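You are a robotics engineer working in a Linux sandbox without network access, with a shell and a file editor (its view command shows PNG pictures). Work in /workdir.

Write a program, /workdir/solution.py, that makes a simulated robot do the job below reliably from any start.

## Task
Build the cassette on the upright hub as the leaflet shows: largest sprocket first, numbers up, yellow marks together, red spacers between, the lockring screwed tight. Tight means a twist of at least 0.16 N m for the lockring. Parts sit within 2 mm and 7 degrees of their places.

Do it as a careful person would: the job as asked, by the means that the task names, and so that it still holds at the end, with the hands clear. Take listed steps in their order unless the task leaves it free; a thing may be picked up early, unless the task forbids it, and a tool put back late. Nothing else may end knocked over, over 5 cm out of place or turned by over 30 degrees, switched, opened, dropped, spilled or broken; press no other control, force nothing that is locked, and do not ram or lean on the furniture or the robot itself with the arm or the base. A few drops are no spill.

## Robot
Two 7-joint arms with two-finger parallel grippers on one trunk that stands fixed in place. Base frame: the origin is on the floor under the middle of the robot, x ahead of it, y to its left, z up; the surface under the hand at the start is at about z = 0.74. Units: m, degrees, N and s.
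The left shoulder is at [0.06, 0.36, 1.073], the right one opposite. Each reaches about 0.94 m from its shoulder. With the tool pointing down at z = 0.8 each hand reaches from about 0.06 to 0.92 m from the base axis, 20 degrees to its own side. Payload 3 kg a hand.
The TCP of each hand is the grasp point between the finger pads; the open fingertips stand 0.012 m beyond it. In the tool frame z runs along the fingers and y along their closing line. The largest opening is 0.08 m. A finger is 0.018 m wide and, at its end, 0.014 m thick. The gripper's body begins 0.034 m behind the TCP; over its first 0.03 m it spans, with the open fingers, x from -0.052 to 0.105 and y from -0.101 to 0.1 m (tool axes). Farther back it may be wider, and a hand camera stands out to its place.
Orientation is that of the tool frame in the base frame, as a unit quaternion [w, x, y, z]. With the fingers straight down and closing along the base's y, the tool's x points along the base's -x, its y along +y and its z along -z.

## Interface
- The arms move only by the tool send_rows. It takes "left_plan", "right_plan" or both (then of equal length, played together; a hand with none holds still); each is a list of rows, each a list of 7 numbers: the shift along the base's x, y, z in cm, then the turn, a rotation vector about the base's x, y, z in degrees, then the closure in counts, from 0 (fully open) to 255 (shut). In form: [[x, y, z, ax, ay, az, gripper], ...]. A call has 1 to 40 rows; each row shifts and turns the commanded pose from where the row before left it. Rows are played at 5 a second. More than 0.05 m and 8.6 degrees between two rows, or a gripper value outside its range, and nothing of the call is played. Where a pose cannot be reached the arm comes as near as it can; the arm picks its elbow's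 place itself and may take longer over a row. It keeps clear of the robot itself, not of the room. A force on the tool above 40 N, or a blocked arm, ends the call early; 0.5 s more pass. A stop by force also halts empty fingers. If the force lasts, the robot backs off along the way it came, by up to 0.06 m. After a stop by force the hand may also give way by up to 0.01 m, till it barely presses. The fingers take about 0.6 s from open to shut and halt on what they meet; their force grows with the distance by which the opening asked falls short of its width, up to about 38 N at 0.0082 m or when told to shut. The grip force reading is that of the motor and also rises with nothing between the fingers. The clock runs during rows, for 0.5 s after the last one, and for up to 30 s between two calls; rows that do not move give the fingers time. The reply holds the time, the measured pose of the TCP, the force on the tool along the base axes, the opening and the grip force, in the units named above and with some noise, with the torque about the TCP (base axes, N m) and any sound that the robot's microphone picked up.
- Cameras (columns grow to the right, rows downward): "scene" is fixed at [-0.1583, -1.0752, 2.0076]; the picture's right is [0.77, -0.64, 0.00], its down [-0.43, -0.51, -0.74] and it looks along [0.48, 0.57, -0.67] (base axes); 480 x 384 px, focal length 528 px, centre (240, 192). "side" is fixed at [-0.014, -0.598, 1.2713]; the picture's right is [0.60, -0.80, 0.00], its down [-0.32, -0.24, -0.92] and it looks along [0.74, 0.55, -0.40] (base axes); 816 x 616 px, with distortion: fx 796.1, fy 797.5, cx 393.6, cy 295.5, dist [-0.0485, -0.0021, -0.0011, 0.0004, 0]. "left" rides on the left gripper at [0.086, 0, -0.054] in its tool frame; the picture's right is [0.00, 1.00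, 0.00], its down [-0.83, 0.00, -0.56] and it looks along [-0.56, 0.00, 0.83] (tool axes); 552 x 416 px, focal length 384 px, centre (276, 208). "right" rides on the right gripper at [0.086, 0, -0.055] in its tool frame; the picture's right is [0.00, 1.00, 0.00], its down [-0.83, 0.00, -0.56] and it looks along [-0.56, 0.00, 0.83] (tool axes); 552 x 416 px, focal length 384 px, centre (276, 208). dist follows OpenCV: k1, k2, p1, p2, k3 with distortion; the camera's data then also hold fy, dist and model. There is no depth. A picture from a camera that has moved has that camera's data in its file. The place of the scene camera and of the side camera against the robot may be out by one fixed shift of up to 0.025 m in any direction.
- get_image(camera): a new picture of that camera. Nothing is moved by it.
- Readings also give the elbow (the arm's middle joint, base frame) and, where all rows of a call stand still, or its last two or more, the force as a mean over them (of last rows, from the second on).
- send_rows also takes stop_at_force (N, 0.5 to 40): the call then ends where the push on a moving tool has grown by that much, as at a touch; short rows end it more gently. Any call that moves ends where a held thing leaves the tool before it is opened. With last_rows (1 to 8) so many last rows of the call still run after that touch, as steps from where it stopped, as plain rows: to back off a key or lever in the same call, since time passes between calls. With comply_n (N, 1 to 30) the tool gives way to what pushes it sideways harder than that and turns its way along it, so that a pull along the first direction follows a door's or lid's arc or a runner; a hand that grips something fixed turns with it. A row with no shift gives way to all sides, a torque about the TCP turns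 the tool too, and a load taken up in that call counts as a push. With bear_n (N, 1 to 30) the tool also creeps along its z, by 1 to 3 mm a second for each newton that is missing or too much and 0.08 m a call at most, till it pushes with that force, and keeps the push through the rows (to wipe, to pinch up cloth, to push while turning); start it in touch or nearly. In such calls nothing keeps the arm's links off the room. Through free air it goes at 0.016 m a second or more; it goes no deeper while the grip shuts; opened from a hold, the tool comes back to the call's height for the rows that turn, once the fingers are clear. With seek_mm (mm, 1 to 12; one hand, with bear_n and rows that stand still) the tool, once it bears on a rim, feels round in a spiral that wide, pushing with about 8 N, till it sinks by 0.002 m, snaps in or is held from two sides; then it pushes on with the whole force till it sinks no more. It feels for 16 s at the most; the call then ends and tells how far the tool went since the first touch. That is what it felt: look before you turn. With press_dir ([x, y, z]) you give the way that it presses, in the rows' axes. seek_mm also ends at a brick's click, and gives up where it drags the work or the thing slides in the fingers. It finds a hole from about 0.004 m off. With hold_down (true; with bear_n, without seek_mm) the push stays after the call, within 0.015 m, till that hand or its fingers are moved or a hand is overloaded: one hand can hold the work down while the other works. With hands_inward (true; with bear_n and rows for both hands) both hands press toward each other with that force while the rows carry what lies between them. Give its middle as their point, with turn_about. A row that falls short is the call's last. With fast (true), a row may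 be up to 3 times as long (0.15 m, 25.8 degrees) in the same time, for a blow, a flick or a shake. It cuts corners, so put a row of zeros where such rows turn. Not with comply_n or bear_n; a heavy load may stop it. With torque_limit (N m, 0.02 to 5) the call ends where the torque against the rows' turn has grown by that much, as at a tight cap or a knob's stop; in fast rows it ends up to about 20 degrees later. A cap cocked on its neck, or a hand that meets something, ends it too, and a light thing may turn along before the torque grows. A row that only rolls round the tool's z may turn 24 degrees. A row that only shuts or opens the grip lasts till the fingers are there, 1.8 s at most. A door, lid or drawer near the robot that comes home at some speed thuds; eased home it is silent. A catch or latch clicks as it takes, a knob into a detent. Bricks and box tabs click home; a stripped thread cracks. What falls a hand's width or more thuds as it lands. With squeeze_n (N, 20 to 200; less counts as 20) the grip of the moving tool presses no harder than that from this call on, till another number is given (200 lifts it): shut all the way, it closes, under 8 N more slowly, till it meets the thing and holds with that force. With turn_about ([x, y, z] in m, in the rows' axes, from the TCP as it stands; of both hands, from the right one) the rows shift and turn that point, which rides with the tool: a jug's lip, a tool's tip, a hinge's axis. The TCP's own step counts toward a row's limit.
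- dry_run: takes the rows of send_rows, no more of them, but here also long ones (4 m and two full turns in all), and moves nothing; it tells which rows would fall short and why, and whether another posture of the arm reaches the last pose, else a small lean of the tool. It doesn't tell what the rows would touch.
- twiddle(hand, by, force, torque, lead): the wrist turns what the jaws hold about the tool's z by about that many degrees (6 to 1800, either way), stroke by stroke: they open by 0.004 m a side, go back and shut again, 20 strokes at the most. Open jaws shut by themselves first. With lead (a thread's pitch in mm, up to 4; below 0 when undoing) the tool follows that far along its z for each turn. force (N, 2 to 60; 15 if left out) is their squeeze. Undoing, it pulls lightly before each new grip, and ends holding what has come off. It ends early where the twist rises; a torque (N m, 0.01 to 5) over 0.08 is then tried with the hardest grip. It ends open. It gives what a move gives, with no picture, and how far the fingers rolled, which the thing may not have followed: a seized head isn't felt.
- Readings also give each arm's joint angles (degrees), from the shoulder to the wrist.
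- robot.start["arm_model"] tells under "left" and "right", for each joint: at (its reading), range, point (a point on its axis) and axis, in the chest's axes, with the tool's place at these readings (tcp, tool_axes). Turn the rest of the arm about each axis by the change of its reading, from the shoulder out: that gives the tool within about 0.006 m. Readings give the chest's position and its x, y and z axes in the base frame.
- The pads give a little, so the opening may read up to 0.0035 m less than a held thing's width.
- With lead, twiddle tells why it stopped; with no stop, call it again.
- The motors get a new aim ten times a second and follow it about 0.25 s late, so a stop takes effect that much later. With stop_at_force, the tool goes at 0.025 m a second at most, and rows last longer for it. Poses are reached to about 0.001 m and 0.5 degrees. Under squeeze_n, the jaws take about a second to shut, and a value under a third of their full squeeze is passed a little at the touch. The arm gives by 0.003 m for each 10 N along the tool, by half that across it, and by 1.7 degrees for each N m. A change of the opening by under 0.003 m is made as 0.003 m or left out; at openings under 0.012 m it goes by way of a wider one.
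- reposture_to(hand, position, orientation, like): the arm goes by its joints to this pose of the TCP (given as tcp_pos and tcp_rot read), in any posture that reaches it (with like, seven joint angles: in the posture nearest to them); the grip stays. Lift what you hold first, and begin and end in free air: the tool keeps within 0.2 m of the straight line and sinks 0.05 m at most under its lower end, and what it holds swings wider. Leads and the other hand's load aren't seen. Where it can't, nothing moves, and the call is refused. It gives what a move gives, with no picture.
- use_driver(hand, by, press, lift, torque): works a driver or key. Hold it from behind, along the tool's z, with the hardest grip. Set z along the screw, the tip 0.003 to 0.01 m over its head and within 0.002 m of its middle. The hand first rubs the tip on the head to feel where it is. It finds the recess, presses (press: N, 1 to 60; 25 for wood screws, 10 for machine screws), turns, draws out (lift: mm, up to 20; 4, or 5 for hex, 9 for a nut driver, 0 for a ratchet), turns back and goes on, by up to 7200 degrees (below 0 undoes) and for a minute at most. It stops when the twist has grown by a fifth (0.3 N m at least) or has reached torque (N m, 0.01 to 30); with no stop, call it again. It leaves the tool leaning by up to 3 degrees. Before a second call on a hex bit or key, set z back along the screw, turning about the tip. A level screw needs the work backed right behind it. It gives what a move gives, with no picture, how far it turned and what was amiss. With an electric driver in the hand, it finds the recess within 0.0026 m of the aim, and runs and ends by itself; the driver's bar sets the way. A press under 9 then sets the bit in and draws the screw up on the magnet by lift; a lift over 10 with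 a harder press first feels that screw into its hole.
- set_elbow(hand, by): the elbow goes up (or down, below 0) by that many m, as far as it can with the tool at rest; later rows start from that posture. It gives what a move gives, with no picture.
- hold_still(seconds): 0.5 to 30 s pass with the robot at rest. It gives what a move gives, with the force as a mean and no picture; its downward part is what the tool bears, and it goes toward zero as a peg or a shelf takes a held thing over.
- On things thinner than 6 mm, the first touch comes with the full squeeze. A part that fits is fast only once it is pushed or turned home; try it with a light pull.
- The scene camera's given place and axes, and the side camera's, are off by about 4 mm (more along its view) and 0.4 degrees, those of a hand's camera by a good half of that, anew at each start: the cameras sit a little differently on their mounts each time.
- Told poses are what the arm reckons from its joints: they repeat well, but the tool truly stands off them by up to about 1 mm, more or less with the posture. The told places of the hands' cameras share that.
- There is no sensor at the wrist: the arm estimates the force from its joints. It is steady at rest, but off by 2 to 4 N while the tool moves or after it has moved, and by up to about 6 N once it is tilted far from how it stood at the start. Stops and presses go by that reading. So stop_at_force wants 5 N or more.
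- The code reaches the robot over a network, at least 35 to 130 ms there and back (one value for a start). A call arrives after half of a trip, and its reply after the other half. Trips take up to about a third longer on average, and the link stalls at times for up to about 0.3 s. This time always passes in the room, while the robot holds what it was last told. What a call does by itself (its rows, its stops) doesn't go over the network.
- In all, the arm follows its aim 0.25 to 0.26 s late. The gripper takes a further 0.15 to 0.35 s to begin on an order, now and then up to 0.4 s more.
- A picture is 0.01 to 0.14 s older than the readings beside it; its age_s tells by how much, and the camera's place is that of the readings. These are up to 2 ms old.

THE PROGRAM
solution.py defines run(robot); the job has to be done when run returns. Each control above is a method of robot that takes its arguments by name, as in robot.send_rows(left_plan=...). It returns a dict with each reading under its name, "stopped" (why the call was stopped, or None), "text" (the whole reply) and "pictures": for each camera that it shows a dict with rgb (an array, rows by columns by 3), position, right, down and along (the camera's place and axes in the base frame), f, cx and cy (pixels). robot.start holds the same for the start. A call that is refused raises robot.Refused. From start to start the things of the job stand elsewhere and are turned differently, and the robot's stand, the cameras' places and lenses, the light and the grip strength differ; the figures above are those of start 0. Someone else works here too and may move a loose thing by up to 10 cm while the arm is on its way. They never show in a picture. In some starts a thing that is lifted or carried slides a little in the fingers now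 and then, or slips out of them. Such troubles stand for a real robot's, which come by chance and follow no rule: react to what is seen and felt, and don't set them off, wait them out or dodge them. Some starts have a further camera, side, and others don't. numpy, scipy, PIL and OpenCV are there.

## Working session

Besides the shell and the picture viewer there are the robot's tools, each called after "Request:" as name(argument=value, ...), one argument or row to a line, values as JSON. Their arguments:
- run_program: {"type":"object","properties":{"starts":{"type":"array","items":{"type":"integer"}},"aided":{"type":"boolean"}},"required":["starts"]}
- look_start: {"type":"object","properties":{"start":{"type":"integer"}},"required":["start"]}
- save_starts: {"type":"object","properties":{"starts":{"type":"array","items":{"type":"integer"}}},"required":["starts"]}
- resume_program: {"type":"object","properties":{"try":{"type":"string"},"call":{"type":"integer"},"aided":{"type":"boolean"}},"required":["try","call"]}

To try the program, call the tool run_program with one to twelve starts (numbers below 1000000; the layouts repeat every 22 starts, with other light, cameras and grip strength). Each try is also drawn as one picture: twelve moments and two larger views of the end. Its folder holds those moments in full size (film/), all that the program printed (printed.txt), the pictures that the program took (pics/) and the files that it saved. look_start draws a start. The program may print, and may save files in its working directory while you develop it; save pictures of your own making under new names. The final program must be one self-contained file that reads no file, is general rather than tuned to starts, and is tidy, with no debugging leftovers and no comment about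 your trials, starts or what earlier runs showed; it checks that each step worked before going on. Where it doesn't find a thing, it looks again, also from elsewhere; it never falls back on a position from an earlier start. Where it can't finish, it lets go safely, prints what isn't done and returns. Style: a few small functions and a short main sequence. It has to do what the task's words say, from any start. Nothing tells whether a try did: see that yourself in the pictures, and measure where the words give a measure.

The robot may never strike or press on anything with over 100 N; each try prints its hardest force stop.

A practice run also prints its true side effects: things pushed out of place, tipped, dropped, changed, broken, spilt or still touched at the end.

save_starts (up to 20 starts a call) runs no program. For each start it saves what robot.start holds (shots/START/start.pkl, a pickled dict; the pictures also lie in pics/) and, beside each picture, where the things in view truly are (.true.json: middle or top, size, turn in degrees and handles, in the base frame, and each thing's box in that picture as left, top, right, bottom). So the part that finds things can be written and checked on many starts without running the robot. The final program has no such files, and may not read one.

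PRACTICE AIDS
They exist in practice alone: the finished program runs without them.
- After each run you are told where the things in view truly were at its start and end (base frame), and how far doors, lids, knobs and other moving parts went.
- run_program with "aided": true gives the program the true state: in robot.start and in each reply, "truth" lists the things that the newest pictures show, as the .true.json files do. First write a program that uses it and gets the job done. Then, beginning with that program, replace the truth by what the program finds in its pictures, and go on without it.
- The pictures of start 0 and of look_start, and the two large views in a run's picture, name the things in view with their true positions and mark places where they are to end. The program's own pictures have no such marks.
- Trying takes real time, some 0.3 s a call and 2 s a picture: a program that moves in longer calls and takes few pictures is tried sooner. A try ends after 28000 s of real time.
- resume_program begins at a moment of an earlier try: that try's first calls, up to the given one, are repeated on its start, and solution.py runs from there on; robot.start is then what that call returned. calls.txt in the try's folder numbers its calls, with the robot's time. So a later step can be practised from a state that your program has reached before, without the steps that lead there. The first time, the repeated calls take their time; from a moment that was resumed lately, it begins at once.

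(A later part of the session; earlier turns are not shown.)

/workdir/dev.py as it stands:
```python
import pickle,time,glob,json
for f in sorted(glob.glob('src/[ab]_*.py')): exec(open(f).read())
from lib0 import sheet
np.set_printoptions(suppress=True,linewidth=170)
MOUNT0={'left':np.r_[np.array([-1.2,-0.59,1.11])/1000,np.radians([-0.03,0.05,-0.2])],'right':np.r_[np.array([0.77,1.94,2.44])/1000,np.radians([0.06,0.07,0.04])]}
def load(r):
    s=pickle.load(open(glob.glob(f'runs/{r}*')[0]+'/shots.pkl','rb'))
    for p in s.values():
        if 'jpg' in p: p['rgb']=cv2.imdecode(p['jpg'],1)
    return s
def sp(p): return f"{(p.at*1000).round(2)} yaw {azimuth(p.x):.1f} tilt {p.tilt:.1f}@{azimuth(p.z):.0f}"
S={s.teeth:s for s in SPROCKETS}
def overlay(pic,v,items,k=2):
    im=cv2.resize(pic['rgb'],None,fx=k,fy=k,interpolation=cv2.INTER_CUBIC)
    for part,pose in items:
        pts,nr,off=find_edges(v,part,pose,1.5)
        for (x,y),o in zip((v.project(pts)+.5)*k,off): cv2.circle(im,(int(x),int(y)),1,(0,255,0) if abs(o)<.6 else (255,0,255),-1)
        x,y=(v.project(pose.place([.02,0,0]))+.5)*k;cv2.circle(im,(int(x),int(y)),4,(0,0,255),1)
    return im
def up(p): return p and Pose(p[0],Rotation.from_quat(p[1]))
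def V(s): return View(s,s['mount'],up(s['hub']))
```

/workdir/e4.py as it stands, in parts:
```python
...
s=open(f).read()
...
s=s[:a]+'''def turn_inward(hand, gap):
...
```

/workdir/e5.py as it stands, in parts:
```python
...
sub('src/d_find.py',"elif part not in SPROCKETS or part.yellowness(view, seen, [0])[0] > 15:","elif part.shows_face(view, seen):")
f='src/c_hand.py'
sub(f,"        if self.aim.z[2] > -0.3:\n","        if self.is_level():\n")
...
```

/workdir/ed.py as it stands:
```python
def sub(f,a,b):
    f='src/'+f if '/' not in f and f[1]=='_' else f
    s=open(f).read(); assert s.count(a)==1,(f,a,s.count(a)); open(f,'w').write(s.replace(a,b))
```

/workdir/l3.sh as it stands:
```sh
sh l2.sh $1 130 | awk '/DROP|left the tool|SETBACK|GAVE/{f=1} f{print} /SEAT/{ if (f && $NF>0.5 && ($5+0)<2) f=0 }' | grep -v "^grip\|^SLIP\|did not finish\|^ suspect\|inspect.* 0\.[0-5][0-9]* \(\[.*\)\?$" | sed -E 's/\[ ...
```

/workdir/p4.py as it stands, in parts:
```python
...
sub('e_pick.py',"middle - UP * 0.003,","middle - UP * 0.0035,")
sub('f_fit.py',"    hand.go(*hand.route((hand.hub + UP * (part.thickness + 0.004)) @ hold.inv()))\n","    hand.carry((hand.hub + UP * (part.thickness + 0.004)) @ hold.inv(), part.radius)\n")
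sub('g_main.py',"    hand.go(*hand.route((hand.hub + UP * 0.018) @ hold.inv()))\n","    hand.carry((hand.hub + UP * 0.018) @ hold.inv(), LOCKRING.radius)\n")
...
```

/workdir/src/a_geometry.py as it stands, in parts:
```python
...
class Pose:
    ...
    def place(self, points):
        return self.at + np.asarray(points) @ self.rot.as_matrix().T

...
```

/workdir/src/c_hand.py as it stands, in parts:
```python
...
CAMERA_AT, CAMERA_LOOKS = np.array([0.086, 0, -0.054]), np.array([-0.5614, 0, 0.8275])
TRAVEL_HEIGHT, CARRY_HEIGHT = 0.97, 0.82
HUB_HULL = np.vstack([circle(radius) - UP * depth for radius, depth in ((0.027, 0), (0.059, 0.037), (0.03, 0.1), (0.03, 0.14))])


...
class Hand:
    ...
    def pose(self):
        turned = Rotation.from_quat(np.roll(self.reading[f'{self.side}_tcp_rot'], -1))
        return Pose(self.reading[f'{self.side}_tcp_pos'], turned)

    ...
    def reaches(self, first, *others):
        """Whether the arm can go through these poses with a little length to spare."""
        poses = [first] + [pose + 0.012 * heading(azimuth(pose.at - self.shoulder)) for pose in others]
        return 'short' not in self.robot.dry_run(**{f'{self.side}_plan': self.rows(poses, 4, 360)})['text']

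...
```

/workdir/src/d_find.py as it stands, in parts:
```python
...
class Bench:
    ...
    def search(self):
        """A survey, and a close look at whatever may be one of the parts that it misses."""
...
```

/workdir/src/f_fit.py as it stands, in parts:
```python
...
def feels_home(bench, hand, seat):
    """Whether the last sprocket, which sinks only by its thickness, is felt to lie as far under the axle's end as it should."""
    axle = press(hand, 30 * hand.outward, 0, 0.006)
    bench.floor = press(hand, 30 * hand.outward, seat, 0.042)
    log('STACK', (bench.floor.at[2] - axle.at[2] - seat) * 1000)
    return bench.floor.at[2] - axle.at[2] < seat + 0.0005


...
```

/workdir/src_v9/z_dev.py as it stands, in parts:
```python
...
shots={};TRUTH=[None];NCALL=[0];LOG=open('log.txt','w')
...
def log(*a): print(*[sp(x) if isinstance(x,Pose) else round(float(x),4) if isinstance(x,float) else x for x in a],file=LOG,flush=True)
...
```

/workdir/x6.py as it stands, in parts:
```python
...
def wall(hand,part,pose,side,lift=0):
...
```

View /workdir/v/a.png

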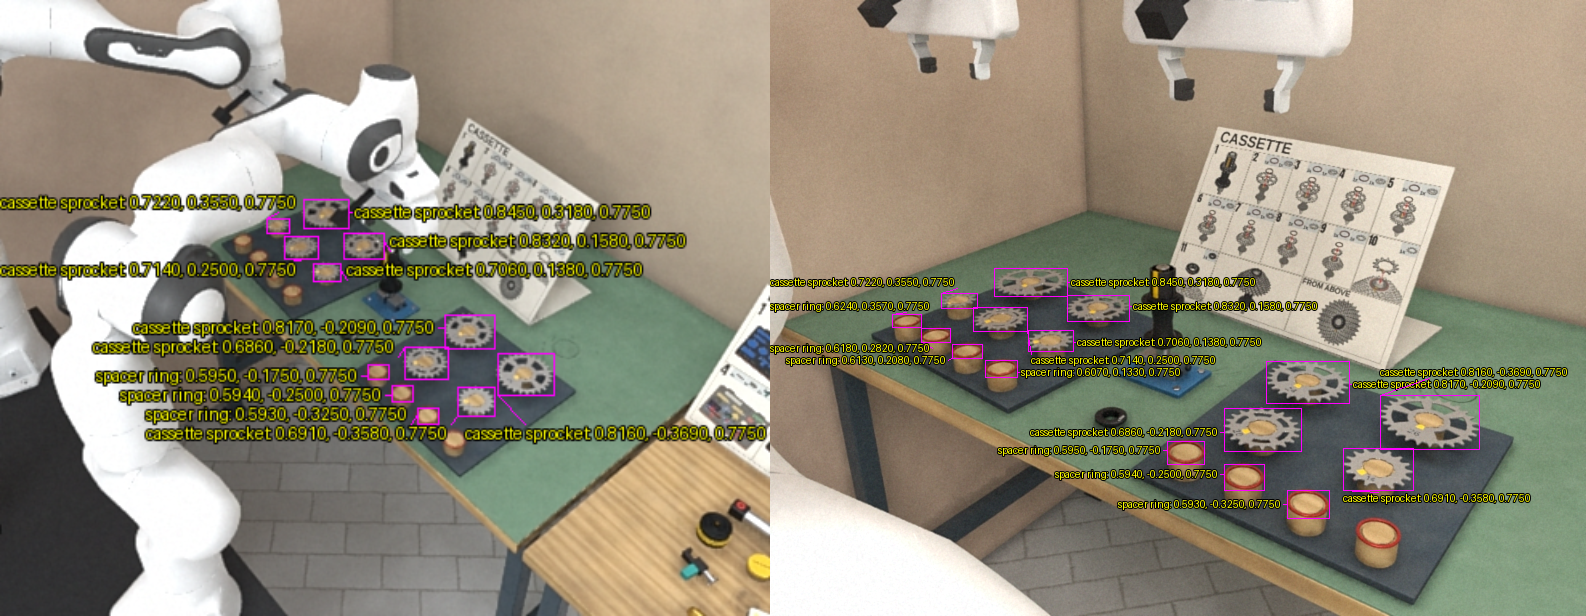

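```bash
cd /workdir && cat > t_wall.py <<'E'
from dev import *
import re
out=[]
for d in sorted(glob.glob('runs/05[67]*')+glob.glob('runs/042*')):
    S=pickle.load(open(d+'/shots.pkl','rb'))
    ys=[(up(s['tool']).place([[0,0,0],[0,0,-.15]])[:,1].max()-up(s['hub']).at[1],k) for k,s in S.items() if s['side']=='left' and s['hub']]
    out.append((round(max(ys)[0],3),max(ys)[1],d[5:]))
print(sorted(out)[-6:])
n=0;late=[]
for d in sorted(glob.glob('runs/04[3-9]*')+glob.glob('runs/05*')):
    try: L=open(d+'/log.txt').read()
    except Exception: continue
    for B in re.split(r' suspect |=====',L)[1:]:
        q=[];
        for l in B.split('\n')[1:]:
            m=re.search(r'inspect .*?\[ *([-\d.]+) +([-\d.]+) +([-\d.]+) *\] yaw \S+ tilt (\S+) ([\d.]+)',l)
            if m: q.append((float(m[5]),m[1],m[2],m[4]))
            elif 'ELBOW' not in l and 'MISS' not in l and 't=' not in l: break
        if q and q[0][0]<.4:
            n+=1
            if max(q)[0]>.6: late.append((d[5:],B[:12],[x[0] for x in q],max(q)[1:]))
print(n,'weak first looks; found later:');[print(l) for l in late]
E
python t_wall.py
```

```text
[(np.float64(0.419), 148, '042_start28'), (np.float64(0.421), 42, '057_start43'), (np.float64(0.424), 35, '042_start26'), (np.float64(0.426), 139, '056_start7'), (np.float64(0.426), 143, '042_start29'), (np.float64(0.426), 151, '057_start48')]
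78 weak first looks; found later:
('043_start10', 'sprocket 14 ', [0.1667, 0.8879, 0.2742, 0.1371], ('579.72', '39.58', '66.1@-179'))
('047_start12', 'sprocket 14 ', [0.3937, 0.5556, 0.2672, 0.6066], ('722.22', '224.25', '35.6@4'))
('047_start13', 'sprocket 18 ', [0.2457, 0.6609, 0.5963, 0.6084], ('701.13', '-208.77', '20.8@-44'))
('049_start12', 'sprocket 18 ', [0.1688, 0.994], ('728.21', '255.56', '29.1@49'))
('049_start12', ' sprocket 18', [0.186, 0.994], ('728.34', '255.61', '29.2@49'))
('049_start14', ' sprocket 16', [0.3771, 0.4362, 0.4267, 0.723], ('610.81', '-69.66', '5.6@-15'))
('051_start15', 'sprocket 14 ', [0.3902, 0.4839, 0.504, 0.664], ('731.45', '198.73', '33.5@50'))
('052_start15', 'sprocket 14 ', [0.3286, 0.5238, 0.416, 0.6639], ('736.47', '178.24', '31.5@34'))
('057_start47', ' sprocket 22', [0.3447, 1.0], ('889.74', '285.59', '23.0@10'))
```

```bash
cd /workdir && python - <<'E'
from ed import sub
sub('c_hand.py',"""        \"\"\"Whether the arm can go through these poses with a little length to spare.\"\"\"
""","""        \"\"\"Whether the arm can go through these poses with a little length to spare, and clear of the wall.\"\"\"
        if self.hub and any(max(pose.at[1], pose.at[1] - 0.15 * pose.z[1]) > self.hub.at[1] + LEFTMOST for pose in others):
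            return False
""")
sub('c_hand.py',"""TRAVEL_HEIGHT, CARRY_HEIGHT = 0.97, 0.82
""","""TRAVEL_HEIGHT, CARRY_HEIGHT = 0.97, 0.82
LEFTMOST = 0.49     # from the hub; the bench ends at a wall
""")
sub('f_fit.py',"< seat + 0.0005","< seat + 0.0003")
E
python mk.py x5.py; cp -r src src_v10
```

```text
(no output)
```

Request:
run_program(
  starts=[50,51,52,53,54,55,56,57,58,59],
)

```text
start 50: the program ran to its end; ended at 1554 s after 805 calls; force stops 0; side effects: none; picture: runs/060_start50/film.png
truly, at the start (base frame, m): cassette sprocket middle [0.813, 0.377, 0.775], turned -67.0 degrees; cassette sprocket middle [0.818, 0.217, 0.775], turned -67.0 degrees; cassette sprocket middle [0.687, 0.402, 0.775], turned -87.0 degrees; cassette sprocket middle [0.691, 0.296, 0.775], turned -103.0 degrees; cassette sprocket middle [0.694, 0.184, 0.775], turned -119.0 degrees; spacer ring middle [0.59, 0.393, 0.775], turned -88.0 degrees; spacer ring middle [0.592, 0.318, 0.775], turned -88.0 degrees; spacer ring middle [0.594, 0.243, 0.775], turned -88.0 degrees; spacer ring middle [0.596, 0.168, 0.775], turned -88.0 degrees; cassette sprocket middle [0.872, -0.217, 0.775], turned -100.0 degrees; cassette sprocket middle [0.868, -0.377, 0.775], turned -98.0 degrees; cassette sprocket middle [0.741, -0.223, 0.775], turned -123.0 degrees; cassette sprocket middle [0.743, -0.364, 0.775], turned -123.0 degrees; spacer ring middle [0.65, -0.179, 0.775], turned -92.0 degrees; spacer ring middle [0.648, -0.253, 0.775], turned -92.0 degrees; spacer ring middle [0.646, -0.328, 0.775], turned -92.0 degrees
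truly, at the end (base frame, m): cassette sprocket middle [0.768, -0.015, 0.865], turned -90.0 degrees; cassette sprocket middle [0.769, -0.015, 0.878], turned -90.0 degrees; cassette sprocket middle [0.768, -0.015, 0.899], turned -90.0 degrees; cassette sprocket middle [0.768, -0.015, 0.886], turned -89.0 degrees; cassette sprocket middle [0.768, -0.015, 0.894], turned -90.0 degrees; spacer ring middle [0.768, -0.015, 0.871], turned -98.0 degrees; spacer ring middle [0.768, -0.015, 0.876], turned -89.0 degrees; spacer ring middle [0.768, -0.015, 0.867], turned -83.0 degrees; spacer ring middle [0.768, -0.015, 0.88], turned -88.0 degrees; cassette sprocket middle [0.769, -0.015, 0.874], turned -91.0 degrees; cassette sprocket middle [0.768, -0.015, 0.869], turned -89.0 degrees; cassette sprocket middle [0.768, -0.015, 0.882], turned -89.0 degrees; cassette sprocket middle [0.768, -0.015, 0.89], turned -91.0 degrees; spacer ring middle [0.768, -0.015, 0.884], turned -91.0 degrees; spacer ring middle [0.768, -0.015, 0.892], turned -91.0 degrees; spacer ring middle [0.768, -0.015, 0.888], turned -92.0 degrees

start 51: the program ran to its end; ended at 1558 s after 793 calls; force stops 0; side effects: none; picture: runs/060_start51/film.png
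truly, at the start (base frame, m): cassette sprocket middle [0.833, 0.399, 0.775], turned -62.0 degrees; cassette sprocket middle [0.852, 0.24, 0.775], turned -61.0 degrees; cassette sprocket middle [0.705, 0.412, 0.775], turned -82.0 degrees; cassette sprocket middle [0.718, 0.307, 0.775], turned -98.0 degrees; cassette sprocket middle [0.732, 0.195, 0.775], turned -114.0 degrees; spacer ring middle [0.609, 0.394, 0.775], turned -83.0 degrees; spacer ring middle [0.618, 0.32, 0.775], turned -83.0 degrees; spacer ring middle [0.627, 0.246, 0.775], turned -83.0 degrees; spacer ring middle [0.636, 0.171, 0.775], turned -83.0 degrees; cassette sprocket middle [0.852, -0.2, 0.775], turned -101.0 degrees; cassette sprocket middle [0.844, -0.359, 0.775], turned -99.0 degrees; cassette sprocket middle [0.721, -0.203, 0.775], turned -125.0 degrees; cassette sprocket middle [0.72, -0.343, 0.775], turned -124.0 degrees; spacer ring middle [0.631, -0.156, 0.775], turned -93.0 degrees; spacer ring middle [0.627, -0.231, 0.775], turned -93.0 degrees; spacer ring middle [0.623, -0.306, 0.775], turned -93.0 degrees
truly, at the end (base frame, m): cassette sprocket middle [0.768, -0.015, 0.865], turned -90.0 degrees; cassette sprocket middle [0.768, -0.015, 0.878], turned -90.0 degrees; cassette sprocket middle [0.768, -0.015, 0.899], turned -90.0 degrees; cassette sprocket middle [0.768, -0.015, 0.886], turned -89.0 degrees; cassette sprocket middle [0.768, -0.015, 0.894], turned -90.0 degrees; spacer ring middle [0.768, -0.015, 0.88], turned -90.0 degrees; spacer ring middle [0.768, -0.015, 0.876], turned -89.0 degrees; spacer ring middle [0.768, -0.015, 0.871], turned -104.0 degrees; spacer ring middle [0.768, -0.015, 0.867], turned -140.0 degrees; cassette sprocket middle [0.768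, -0.015, 0.874], turned -89.0 degrees; cassette sprocket middle [0.768, -0.015, 0.869], turned -90.0 degrees; cassette sprocket middle [0.768, -0.015, 0.882], turned -89.0 degrees; cassette sprocket middle [0.768, -0.015, 0.89], turned -90.0 degrees; spacer ring middle [0.768, -0.015, 0.888], turned -91.0 degrees; spacer ring middle [0.768, -0.015, 0.884], turned -90.0 degrees; spacer ring middle [0.768, -0.015, 0.892], turned -91.0 degrees

start 52: the program ran to its end; ended at 1591 s after 1042 calls; force stops 0; side effects: none; picture: runs/060_start52/film.png
truly, at the start (base frame, m): cassette sprocket middle [0.842, 0.307, 0.775], turned -72.0 degrees; cassette sprocket middle [0.832, 0.147, 0.775], turned -72.0 degrees; cassette sprocket middle [0.719, 0.343, 0.775], turned -92.0 degrees; cassette sprocket middle [0.712, 0.237, 0.775], turned -109.0 degrees; cassette sprocket middle [0.705, 0.125, 0.775], turned -125.0 degrees; spacer ring middle [0.62, 0.343, 0.775], turned -94.0 degrees; spacer ring middle [0.616, 0.268, 0.775], turned -94.0 degrees; spacer ring middle [0.611, 0.193, 0.775], turned -94.0 degrees; spacer ring middle [0.607, 0.119, 0.775], turned -94.0 degrees; cassette sprocket middle [0.863, -0.249, 0.775], turned -109.0 degrees; cassette sprocket middle [0.832, -0.406, 0.775], turned -108.0 degrees; cassette sprocket middle [0.732, -0.234, 0.775], turned -133.0 degrees; cassette sprocket middle [0.711, -0.372, 0.775], turned -133.0 degrees; spacer ring middle [0.65, -0.175, 0.775], turned -101.0 degrees; spacer ring middle [0.636, -0.248, 0.775], turned -101.0 degrees; spacer ring middle [0.621, -0.322, 0.775], turned -101.0 degrees
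truly, at the end (base frame, m): cassette sprocket middle [0.768, -0.065, 0.865], turned -90.0 degrees; cassette sprocket middle [0.768, -0.065, 0.878], turned -90.0 degrees; cassette sprocket middle [0.768, -0.065, 0.899], turned -90.0 degrees; cassette sprocket middle [0.768, -0.065, 0.886], turned -90.0 degrees; cassette sprocket middle [0.768, -0.065, 0.894], turned -90.0 degrees; spacer ring middle [0.768, -0.065, 0.876], turned -89.0 degrees; spacer ring middle [0.768, -0.065, 0.88], turned -77.0 degrees; spacer ring middle [0.768, -0.065, 0.867], turned -90.0 degrees; spacer ring middle [0.768, -0.065, 0.871], turned -91.0 degrees; cassette sprocket middle [0.768, -0.065, 0.874], turned -90.0 degrees; cassette sprocket middle [0.768, -0.065, 0.869], turned -90.0 degrees; cassette sprocket middle [0.768, -0.065, 0.882], turned -90.0 degrees; cassette sprocket middle [0.768, -0.065, 0.89], turned -90.0 degrees; spacer ring middle [0.768, -0.065, 0.884], turned -91.0 degrees; spacer ring middle [0.768, -0.065, 0.892], turned -88.0 degrees; spacer ring middle [0.768, -0.065, 0.888], turned -89.0 degrees

start 53: the program ran to its end; ended at 1862 s after 1001 calls; force stops 3, the hardest at 40 N; side effects: none; picture: runs/060_start53/film.png
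truly, at the start (base frame, m): cassette sprocket middle [0.833, 0.422, 0.775], turned -69.0 degrees; cassette sprocket middle [0.832, 0.262, 0.775], turned -69.0 degrees; cassette sprocket middle [0.708, 0.45, 0.775], turned -89.0 degrees; cassette sprocket middle [0.707, 0.344, 0.775], turned -105.0 degrees; cassette sprocket middle [0.707, 0.232, 0.775], turned -121.0 degrees; spacer ring middle [0.61, 0.445, 0.775], turned -90.0 degrees; spacer ring middle [0.609, 0.37, 0.775], turned -90.0 degrees; spacer ring middle [0.609, 0.295, 0.775], turned -90.0 degrees; spacer ring middle [0.609, 0.22, 0.775], turned -90.0 degrees; cassette sprocket middle [0.872, -0.198, 0.775], turned -97.0 degrees; cassette sprocket middle [0.875, -0.358, 0.775], turned -95.0 degrees; cassette sprocket middle [0.741, -0.211, 0.775], turned -121.0 degrees; cassette sprocket middle [0.749, -0.351, 0.775], turned -120.0 degrees; spacer ring middle [0.648, -0.17, 0.775], turned -89.0 degrees; spacer ring middle [0.649, -0.245, 0.775], turned -89.0 degrees; spacer ring middle [0.651, -0.32, 0.775], turned -89.0 degrees
truly, at the end (base frame, m): cassette sprocket middle [0.768, 0.035, 0.865], turned -90.0 degrees; cassette sprocket middle [0.768, 0.035, 0.878], turned -89.0 degrees; cassette sprocket middle [0.768, 0.035, 0.899], turned -90.0 degrees; cassette sprocket middle [0.769, 0.035, 0.886], turned -90.0 degrees; cassette sprocket middle [0.768, 0.035, 0.894], turned -91.0 degrees; spacer ring middle [0.768, 0.035, 0.897], turned -89.0 degrees; spacer ring middle [0.768, 0.035, 0.888], turned -77.0 degrees; spacer ring middle [0.768, 0.035, 0.884], turned -74.0 degrees; spacer ring middle [0.768, 0.035, 0.892], turned -90.0 degrees; cassette sprocket middle [0.768, 0.035, 0.874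], turned -89.0 degrees; cassette sprocket middle [0.768, 0.035, 0.869], turned -90.0 degrees; cassette sprocket middle [0.768, 0.035, 0.882], turned -90.0 degrees; cassette sprocket middle [0.768, 0.035, 0.89], turned -90.0 degrees; spacer ring middle [0.768, 0.035, 0.871], turned -85.0 degrees; spacer ring middle [0.768, 0.035, 0.876], turned -90.0 degrees; spacer ring middle [0.768, 0.035, 0.88], turned -91.0 degrees
A part has slipped from the right hand
Trying again: the right hand did not finish its move
Trying again: spacer is not between the fingers

start 54: the program ran to its end; ended at 1811 s after 1133 calls; force stops 0; side effects: none; picture: runs/060_start54/film.png
truly, at the start (base frame, m): cassette sprocket middle [0.859, 0.485, 0.775], turned -71.0 degrees; cassette sprocket middle [0.853, 0.325, 0.775], turned -71.0 degrees; cassette sprocket middle [0.735, 0.517, 0.775], turned -91.0 degrees; cassette sprocket middle [0.731, 0.411, 0.775], turned -107.0 degrees; cassette sprocket middle [0.726, 0.3, 0.775], turned -123.0 degrees; spacer ring middle [0.637, 0.516, 0.775], turned -92.0 degrees; spacer ring middle [0.634, 0.441, 0.775], turned -92.0 degrees; spacer ring middle [0.631, 0.366, 0.775], turned -92.0 degrees; spacer ring middle [0.628, 0.291, 0.775], turned -92.0 degrees; cassette sprocket middle [0.837, -0.139, 0.775], turned -101.0 degrees; cassette sprocket middle [0.828, -0.299, 0.775], turned -100.0 degrees; cassette sprocket middle [0.705, -0.142, 0.775], turned -125.0 degrees; cassette sprocket middle [0.704, -0.282, 0.775], turned -125.0 degrees; spacer ring middle [0.616, -0.094, 0.775], turned -93.0 degrees; spacer ring middle [0.612, -0.169, 0.775], turned -93.0 degrees; spacer ring middle [0.608, -0.244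, 0.775], turned -93.0 degrees
truly, at the end (base frame, m): cassette sprocket middle [0.769, 0.085, 0.865], turned -90.0 degrees; cassette sprocket middle [0.768, 0.085, 0.878], turned -90.0 degrees; cassette sprocket middle [0.768, 0.085, 0.899], turned -91.0 degrees; cassette sprocket middle [0.768, 0.085, 0.886], turned -91.0 degrees; cassette sprocket middle [0.768, 0.085, 0.894], turned -90.0 degrees; spacer ring middle [0.768, 0.085, 0.888], turned -90.0 degrees; spacer ring middle [0.768, 0.085, 0.897], turned -93.0 degrees; spacer ring middle [0.768, 0.085, 0.884], turned -91.0 degrees; spacer ring middle [0.768, 0.085, 0.892], turned -70.0 degrees; cassette sprocket middle [0.768, 0.085, 0.874], turned -90.0 degrees; cassette sprocket middle [0.768, 0.085, 0.869], turned -89.0 degrees; cassette sprocket middle [0.768, 0.085, 0.882], turned -89.0 degrees; cassette sprocket middle [0.768, 0.085, 0.89], turned -90.0 degrees; spacer ring middle [0.768, 0.085, 0.88], turned -88.0 degrees; spacer ring middle [0.768, 0.085, 0.867], turned -89.0 degrees; spacer ring middle [0.768, 0.085, 0.871], turned -90.0 degrees
A part has slipped from the left hand
Trying again: the left hand did not finish its move
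A part has slipped from the left hand
Trying again: the left hand did not finish its move
Trying again: lockring is not where it was

start 55: the program ran to its end; ended at 1619 s after 873 calls; force stops 0; side effects: none; picture: runs/060_start55/film.png
truly, at the start (base frame, m): cassette sprocket middle [0.846, 0.373, 0.775], turned -67.0 degrees; cassette sprocket middle [0.85, 0.213, 0.775], turned -67.0 degrees; cassette sprocket middle [0.721, 0.398, 0.775], turned -88.0 degrees; cassette sprocket middle [0.723, 0.292, 0.775], turned -104.0 degrees; cassette sprocket middle [0.726, 0.18, 0.775], turned -120.0 degrees; spacer ring middle [0.623, 0.39, 0.775], turned -89.0 degrees; spacer ring middle [0.625, 0.315, 0.775], turned -89.0 degrees; spacer ring middle [0.626, 0.24, 0.775], turned -89.0 degrees; spacer ring middle [0.628, 0.165, 0.775], turned -89.0 degrees; cassette sprocket middle [0.867, -0.188, 0.775], turned -99.0 degrees; cassette sprocket middle [0.865, -0.348, 0.775], turned -97.0 degrees; cassette sprocket middle [0.736, -0.196, 0.775], turned -123.0 degrees; cassette sprocket middle [0.74, -0.336, 0.775], turned -122.0 degrees; spacer ring middle [0.644, -0.153, 0.775], turned -91.0 degrees; spacer ring middle [0.643, -0.228, 0.775], turned -91.0 degrees; spacer ring middle [0.642, -0.303, 0.775], turned -91.0 degrees
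truly, at the end (base frame, m): cassette sprocket middle [0.769, -0.015, 0.865], turned -90.0 degrees; cassette sprocket middle [0.768, -0.015, 0.878], turned -90.0 degrees; cassette sprocket middle [0.768, -0.015, 0.899], turned -90.0 degrees; cassette sprocket middle [0.768, -0.015, 0.886], turned -90.0 degrees; cassette sprocket middle [0.768, -0.015, 0.894], turned -89.0 degrees; spacer ring middle [0.768, -0.015, 0.88], turned -89.0 degrees; spacer ring middle [0.768, -0.015, 0.867], turned -91.0 degrees; spacer ring middle [0.768, -0.015, 0.876], turned -90.0 degrees; spacer ring middle [0.768, -0.015, 0.871], turned -91.0 degrees; cassette sprocket middle [0.768, -0.015, 0.874], turned -89.0 degrees; cassette sprocket middle [0.768, -0.015, 0.869], turned -89.0 degrees; cassette sprocket middle [0.768, -0.015, 0.882], turned -89.0 degrees; cassette sprocket middle [0.768, -0.015, 0.89], turned -90.0 degrees; spacer ring middle [0.768, -0.015, 0.884], turned -89.0 degrees; spacer ring middle [0.768, -0.015, 0.888], turned -91.0 degrees; spacer ring middle [0.768, -0.015, 0.897], turned -90.0 degrees

start 56: the program ran to its end; ended at 1475 s after 847 calls; force stops 0; side effects: none; picture: runs/060_start56/film.png
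truly, at the start (base frame, m): cassette sprocket middle [0.828, 0.416, 0.775], turned -70.0 degrees; cassette sprocket middle [0.825, 0.256, 0.775], turned -69.0 degrees; cassette sprocket middle [0.703, 0.446, 0.775], turned -90.0 degrees; cassette sprocket middle [0.702, 0.34, 0.775], turned -106.0 degrees; cassette sprocket middle [0.7, 0.228, 0.775], turned -122.0 degrees; spacer ring middle [0.605, 0.442, 0.775], turned -91.0 degrees; spacer ring middle [0.604, 0.367, 0.775], turned -91.0 degrees; spacer ring middle [0.603, 0.292, 0.775], turned -91.0 degrees; spacer ring middle [0.602, 0.217, 0.775], turned -91.0 degrees; cassette sprocket middle [0.868, -0.203, 0.775], turned -100.0 degrees; cassette sprocket middle [0.864, -0.363, 0.775], turned -98.0 degrees; cassette sprocket middle [0.737, -0.209, 0.775], turned -123.0 degrees; cassette sprocket middle [0.739, -0.35, 0.775], turned -123.0 degrees; spacer ring middle [0.646, -0.164, 0.775], turned -92.0 degrees; spacer ring middle [0.644, -0.239, 0.775], turned -92.0 degrees; spacer ring middle [0.642, -0.314, 0.775], turned -92.0 degrees
truly, at the end (base frame, m): cassette sprocket middle [0.768, 0.035, 0.865], turned -90.0 degrees; cassette sprocket middle [0.769, 0.035, 0.878], turned -91.0 degrees; cassette sprocket middle [0.768, 0.035, 0.899], turned -90.0 degrees; cassette sprocket middle [0.768, 0.035, 0.886], turned -90.0 degrees; cassette sprocket middle [0.768, 0.035, 0.894], turned -91.0 degrees; spacer ring middle [0.768, 0.035, 0.884], turned -59.0 degrees; spacer ring middle [0.768, 0.035, 0.892], turned -91.0 degrees; spacer ring middle [0.768, 0.035, 0.888], turned -91.0 degrees; spacer ring middle [0.768, 0.035, 0.897], turned -90.0 degrees; cassette sprocket middle [0.768, 0.035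, 0.874], turned -89.0 degrees; cassette sprocket middle [0.768, 0.035, 0.869], turned -89.0 degrees; cassette sprocket middle [0.768, 0.035, 0.882], turned -90.0 degrees; cassette sprocket middle [0.768, 0.035, 0.89], turned -91.0 degrees; spacer ring middle [0.768, 0.035, 0.871], turned -89.0 degrees; spacer ring middle [0.768, 0.035, 0.867], turned -89.0 degrees; spacer ring middle [0.768, 0.035, 0.88], turned -90.0 degrees

start 57: the program ran to its end; ended at 1483 s after 804 calls; force stops 0; side effects: none; picture: runs/060_start57/film.png
truly, at the start (base frame, m): cassette sprocket middle [0.857, 0.369, 0.775], turned -69.0 degrees; cassette sprocket middle [0.857, 0.209, 0.775], turned -68.0 degrees; cassette sprocket middle [0.732, 0.397, 0.775], turned -89.0 degrees; cassette sprocket middle [0.732, 0.291, 0.775], turned -105.0 degrees; cassette sprocket middle [0.732, 0.179, 0.775], turned -121.0 degrees; spacer ring middle [0.634, 0.392, 0.775], turned -90.0 degrees; spacer ring middle [0.634, 0.317, 0.775], turned -90.0 degrees; spacer ring middle [0.634, 0.242, 0.775], turned -90.0 degrees; spacer ring middle [0.634, 0.167, 0.775], turned -90.0 degrees; cassette sprocket middle [0.829, -0.192, 0.775], turned -97.0 degrees; cassette sprocket middle [0.833, -0.352, 0.775], turned -95.0 degrees; cassette sprocket middle [0.699, -0.205, 0.775], turned -121.0 degrees; cassette sprocket middle [0.707, -0.345, 0.775], turned -120.0 degrees; spacer ring middle [0.606, -0.164, 0.775], turned -89.0 degrees; spacer ring middle [0.607, -0.239, 0.775], turned -89.0 degrees; spacer ring middle [0.609, -0.314, 0.775], turned -89.0 degrees
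truly, at the end (base frame, m): cassette sprocket middle [0.768, -0.015, 0.865], turned -91.0 degrees; cassette sprocket middle [0.769, -0.015, 0.878], turned -91.0 degrees; cassette sprocket middle [0.768, -0.015, 0.899], turned -90.0 degrees; cassette sprocket middle [0.768, -0.015, 0.886], turned -90.0 degrees; cassette sprocket middle [0.768, -0.015, 0.894], turned -91.0 degrees; spacer ring middle [0.768, -0.015, 0.88], turned -90.0 degrees; spacer ring middle [0.768, -0.015, 0.876], turned -90.0 degrees; spacer ring middle [0.768, -0.015, 0.871], turned -90.0 degrees; spacer ring middle [0.768, -0.015, 0.867], turned -90.0 degrees; cassette sprocket middle [0.768, -0.015, 0.874], turned -89.0 degrees; cassette sprocket middle [0.768, -0.015, 0.869], turned -90.0 degrees; cassette sprocket middle [0.768, -0.015, 0.882], turned -89.0 degrees; cassette sprocket middle [0.768, -0.015, 0.89], turned -90.0 degrees; spacer ring middle [0.768, -0.015, 0.888], turned -83.0 degrees; spacer ring middle [0.768, -0.015, 0.884], turned -95.0 degrees; spacer ring middle [0.768, -0.015, 0.897], turned -90.0 degrees

start 58: the program ran to its end; ended at 1861 s after 992 calls; force stops 1, the hardest at 40 N; side effects: none; picture: runs/060_start58/film.png
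truly, at the start (base frame, m): cassette sprocket middle [0.83, 0.384, 0.775], turned -64.0 degrees; cassette sprocket middle [0.844, 0.225, 0.775], turned -63.0 degrees; cassette sprocket middle [0.703, 0.401, 0.775], turned -84.0 degrees; cassette sprocket middle [0.712, 0.296, 0.775], turned -100.0 degrees; cassette sprocket middle [0.722, 0.184, 0.775], turned -116.0 degrees; spacer ring middle [0.605, 0.387, 0.775], turned -85.0 degrees; spacer ring middle [0.612, 0.312, 0.775], turned -85.0 degrees; spacer ring middle [0.619, 0.238, 0.775], turned -85.0 degrees; spacer ring middle [0.625, 0.163, 0.775], turned -85.0 degrees; cassette sprocket middle [0.859, -0.196, 0.775], turned -101.0 degrees; cassette sprocket middle [0.851, -0.356, 0.775], turned -99.0 degrees; cassette sprocket middle [0.728, -0.199, 0.775], turned -125.0 degrees; cassette sprocket middle [0.727, -0.339, 0.775], turned -124.0 degrees; spacer ring middle [0.638, -0.152, 0.775], turned -93.0 degrees; spacer ring middle [0.634, -0.227, 0.775], turned -93.0 degrees; spacer ring middle [0.631, -0.302, 0.775], turned -93.0 degrees
truly, at the end (base frame, m): cassette sprocket middle [0.768, -0.015, 0.865], turned -90.0 degrees; cassette sprocket middle [0.768, -0.015, 0.878], turned -90.0 degrees; cassette sprocket middle [0.768, -0.015, 0.899], turned -91.0 degrees; cassette sprocket middle [0.768, -0.015, 0.886], turned -91.0 degrees; cassette sprocket middle [0.768, -0.015, 0.894], turned -90.0 degrees; spacer ring middle [0.768, -0.015, 0.876], turned -89.0 degrees; spacer ring middle [0.768, -0.015, 0.871], turned -89.0 degrees; spacer ring middle [0.768, -0.015, 0.88], turned -84.0 degrees; spacer ring middle [0.768, -0.015, 0.867], turned -91.0 degrees; cassette sprocket middle [0.768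, -0.015, 0.874], turned -90.0 degrees; cassette sprocket middle [0.768, -0.015, 0.869], turned -90.0 degrees; cassette sprocket middle [0.768, -0.015, 0.882], turned -89.0 degrees; cassette sprocket middle [0.768, -0.015, 0.89], turned -91.0 degrees; spacer ring middle [0.768, -0.015, 0.884], turned -91.0 degrees; spacer ring middle [0.768, -0.015, 0.888], turned -72.0 degrees; spacer ring middle [0.768, -0.015, 0.897], turned -85.0 degrees
A part has slipped from the left hand
Trying again: the left hand did not finish its move
A part has slipped from the left hand
Trying again: the left hand did not finish its move
A part has slipped from the right hand
Trying again: the right hand did not finish its move

start 59: the program ran to its end; ended at 1508 s after 818 calls; force stops 0; side effects: none; picture: runs/060_start59/film.png
truly, at the start (base frame, m): cassette sprocket middle [0.819, 0.371, 0.775], turned -67.0 degrees; cassette sprocket middle [0.825, 0.211, 0.775], turned -66.0 degrees; cassette sprocket middle [0.693, 0.394, 0.775], turned -87.0 degrees; cassette sprocket middle [0.697, 0.288, 0.775], turned -103.0 degrees; cassette sprocket middle [0.701, 0.176, 0.775], turned -119.0 degrees; spacer ring middle [0.596, 0.385, 0.775], turned -88.0 degrees; spacer ring middle [0.598, 0.31, 0.775], turned -88.0 degrees; spacer ring middle [0.601, 0.235, 0.775], turned -88.0 degrees; spacer ring middle [0.604, 0.16, 0.775], turned -88.0 degrees; cassette sprocket middle [0.869, -0.189, 0.775], turned -99.0 degrees; cassette sprocket middle [0.868, -0.349, 0.775], turned -97.0 degrees; cassette sprocket middle [0.738, -0.198, 0.775], turned -122.0 degrees; cassette sprocket middle [0.743, -0.338, 0.775], turned -122.0 degrees; spacer ring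 middle [0.647, -0.155, 0.775], turned -91.0 degrees; spacer ring middle [0.646, -0.23, 0.775], turned -91.0 degrees; spacer ring middle [0.645, -0.305, 0.775], turned -91.0 degrees
truly, at the end (base frame, m): cassette sprocket middle [0.769, 0.035, 0.865], turned -90.0 degrees; cassette sprocket middle [0.768, 0.035, 0.878], turned -90.0 degrees; cassette sprocket middle [0.768, 0.035, 0.899], turned -90.0 degrees; cassette sprocket middle [0.768, 0.035, 0.886], turned -91.0 degrees; cassette sprocket middle [0.768, 0.035, 0.894], turned -91.0 degrees; spacer ring middle [0.768, 0.035, 0.888], turned -91.0 degrees; spacer ring middle [0.768, 0.035, 0.884], turned -90.0 degrees; spacer ring middle [0.768, 0.035, 0.892], turned -79.0 degrees; spacer ring middle [0.768, 0.035, 0.897], turned -89.0 degrees; cassette sprocket middle [0.768, 0.035, 0.874], turned -89.0 degrees; cassette sprocket middle [0.768, 0.035, 0.869], turned -91.0 degrees; cassette sprocket middle [0.768, 0.035, 0.882], turned -90.0 degrees; cassette sprocket middle [0.768, 0.035, 0.89], turned -90.0 degrees; spacer ring middle [0.768, 0.035, 0.871], turned -95.0 degrees; spacer ring middle [0.768, 0.035, 0.88], turned -79.0 degrees; spacer ring middle [0.768, 0.035, 0.876], turned -90.0 degrees
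```

```bash
cd /workdir; for k in 50 51 52 53 54 55 56 57 58 59; do f=runs/060_start$k/log.txt; echo "$k turns $(grep -c '^TW' $f) $(grep 'TW.*twist' $f | cut -c28-90) $(grep 'SEAT lockring' $f | tail -1 | sed 's/.*lockring//') $(grep STACK $f | tr '\n' ' ') nudges $(grep -c nudged $f)"; done; for k in 53 58; do echo "--- $k"; awk '/SLIP/{f=1} f{print} /SEAT.* 0\.[6-9][0-9]*$/{f=0}' runs/060_start$k/log.txt | grep -v "ELBOW\|sight\|MISS\|FORCE\|^SETBACK the" | sed -E 's/ +/ /g; s/([0-9]\.[0-9])[0-9]+/\1/g; s/\(the readings.*//; s/stopped in row//' | cut -c1-120; done
```

```text
50 turns 7  ] the twist at the wrist rose to the torque asked for  [-0.52  0.02 -0.16] yaw 1.0 tilt 1.0 81 0.9 STACK -0.48  nudges 0
51 turns 7 the twist at the wrist rose to the torque asked for  [-0.47 -0.01 -0.  ] yaw 1.2 tilt 0.4 124 0.95 STACK -0.78  nudges 0
52 turns 7  ] the twist at the wrist rose to the torque asked for  [-0.61  0.04 -0.45] yaw 0.2 tilt 0.7 118 0.93 STACK -0.58  nudges 0
53 turns 7  ] the twist at the wrist rose to the torque asked for  [-0.81 -0.04 -0.71] yaw 1.5 tilt 1.3 101 0.92 STACK -0.78  nudges 0
54 turns 6 the twist at the wrist rose to the torque asked for  [-0.56  0.01 -0.15] yaw 0.2 tilt 1.0 173 0.97 STACK -0.88  nudges 0
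55 turns 6 the twist at the wrist rose to the torque asked for  [-0.65 -0.08 -0.7 ] yaw 1.1 tilt 1.5 52 0.87 STACK -0.48  nudges 0
56 turns 6 the twist at the wrist rose to the torque asked for  [-0.17 -0.15  0.44] yaw -0.0 tilt 0.2 -100 0.83 STACK -0.78  nudges 0
57 turns 7  ] the twist at the wrist rose to the torque asked for  [-0.39  0.08 -0.01] yaw 1.1 tilt 1.0 60 0.93 STACK -0.78  nudges 0
58 turns 6  ] the twist at the wrist rose to the torque asked for  [-0.53  0.1  -0.46] yaw 0.9 tilt 1.4 50 0.97 STACK -0.48  nudges 0
59 turns 6  ] the twist at the wrist rose to the torque asked for  [-0.46 -0.17  0.09] yaw -0.1 tilt 0.3 -99 0.92 STACK -0.48  nudges 0
--- 53
SLIP [739.7 -66.1 923.8] yaw -134.6 tilt 174.0@44
[53][54][55]survey missing [] ['lockring [608.8 -58.2 748.2] yaw -0.0 tilt 2.3@-94', 'spacer [736.4 -83.5 744.0] yaw -13
===== spacer [736.4 -83.5 744.0] yaw -135.2 tilt 0.7@92
[56]inspect spacer [736.5 -83.1 743.4] yaw 0.0 tilt 1.6@-50 1.0 
fallen grip [736.4 -83.0 750.6] yaw -117.7 tilt 180.0@0 hits 0 0
 miss [ 0.5 -0.0 1.6]
 right t=427.1 [736.8 -83.3 752.3] F[-0.5, 0.1, 0.7] w0.0  1 (right hand): the force on the tool passed its limit at 40 
 gripped 0.0 0.0
 set down [0.3 0.4 0.3]
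[57]inspect spacer [580.0 63.2 743.9] yaw 0.0 tilt 1.5@-43 1.0 
grip spacer side 0 lean 0.0
[58]take spacer [579.9 63.1 743.9] yaw 180.0 tilt 0.2@-158 0.8
 miss [0.6 0.0 1.2]
 gripped 0.0
 miss [ 0.3 -0.2 1.3]
 left t=479.6 [580.3 62.9 752.6] F[-1.1, 2.3, 3.5] w0.0  1 (left hand): the force on the tool passed its limit at 40 N 
 gripped 0.0
 reached [-0.1 0.0 -5.3] yaw 0.3 tilt 0.3@-44 release -0.0
[62]SEAT spacer [-0.0 0.0 -0.5] yaw -1.6 tilt 21.4 15 0.9
--- 58
SLIP [726.9 207. 836.6] yaw -20.8 tilt 177.2@-22
[107][108][109]survey missing ['sprocket 18'] ['lockring [668.5 -0.7 748.2] yaw 0.0 tilt 2.5@122']
 suspect sprocket 18 [717.1 268.1 771.9] yaw 171.4 tilt 27.6@-78
[110]inspect sprocket 18 [717.2 268.6 770.9] yaw 171.4 tilt 27.5@-78 1.0 [95.3]
===== sprocket 18 [717.2 268.6 770.9] yaw 171.4 tilt 27.5@-78
[111]inspect sprocket 18 [717.3 268.6 771.0] yaw 171.4 tilt 27.5@-78 1.0 [96.4]
fallen grip [717.2 269.0 775.6] yaw 102.0 tilt 180.0@0 hits 0 0
 miss [ 0.1 0.4 -0.3]
 gripped 0.0 0.0
 left t=1014.5 [666.9 176.1 820.1] F[0.4, 1.8, 1.4] w0.0  8 (left hand): the held thing left the tool
SLIP [666.9 176.1 820.1] yaw 134.2 tilt 179.9@-23
[117][118][119]survey missing ['sprocket 18'] ['lockring [668.4 -0.8 748.3] yaw 0.1 tilt 3.8@120']
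 suspect sprocket 18 [680.5 209.6 772.3] yaw -159.8 tilt 26.2@155
[120]inspect sprocket 18 [679.6 209.5 770.0] yaw -159.8 tilt 26.0@154 0.9 [116.1]
===== sprocket 18 [679.6 209.5 770.0] yaw -159.8 tilt 26.0@154
[121]inspect sprocket 18 [679.5 209.6 770.0] yaw -159.8 tilt 26.0@154 0.9 [117.8]
fallen grip [679.8 209.4 774.7] yaw 154.2 tilt 180.0@0 hits 0 0
 miss [-0.0 0.1 0.1]
 gripped 0.0 0.0
 set down [ 0.0 -0.5 -6.5]
[122]inspect sprocket 18 [596.9 42.3 743.0] yaw -140.5 tilt 0.1@95 1.0 [83.7]
grip sprocket 18 side -54 lean 0.0
[123]take sprocket 18 [597.7 43.8 742.4] yaw -140.6 tilt 0.0@-47 1.0
 miss [-0.0 2.7 1.7]
 gripped 0.0
 right t=1162.9 [598.3 48. 759.5] F[2.0, 0.5, -2.2] w0.0  3 (right hand): the held thing left the tool
SLIP [598.3 48. 759.5] yaw -14.4 tilt 179.7@38
[129][130][131]survey missing [] ['sprocket 18 [604.9 55.2 744.3 ] yaw -4.1 tilt 0.3@-25', 'lockring [668.7 -0.5 748.3] 
===== sprocket 18 [604.9 55.2 744.3 ] yaw -4.1 tilt 0.3@-25
[132]inspect sprocket 18 [603.1 54.4 742.5] yaw -144.1 tilt 0.1@-14 1.0 [82.6]
grip sprocket 18 side -134 lean -0.0
[133]take sprocket 18 [603.9 55.7 742.3] yaw -144.1 tilt 0.2@16 1.0
 miss [ 1.9 -0.0 1.6]
 right t=1226.5 [605.8 55.6 752.3] F[0.8, -0.6, -1.9] w0.0  1 (right hand): the force on the tool passed its limit at 40
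 gripped 0.0
 reached [ 0.1 0.4 -6.5] yaw -0.0 tilt 0.2@98 release -0.0
[136]SEAT sprocket 18 [ 0.0 -0.1 1.0] yaw -0.2 tilt 0.4 -180 0.8
```

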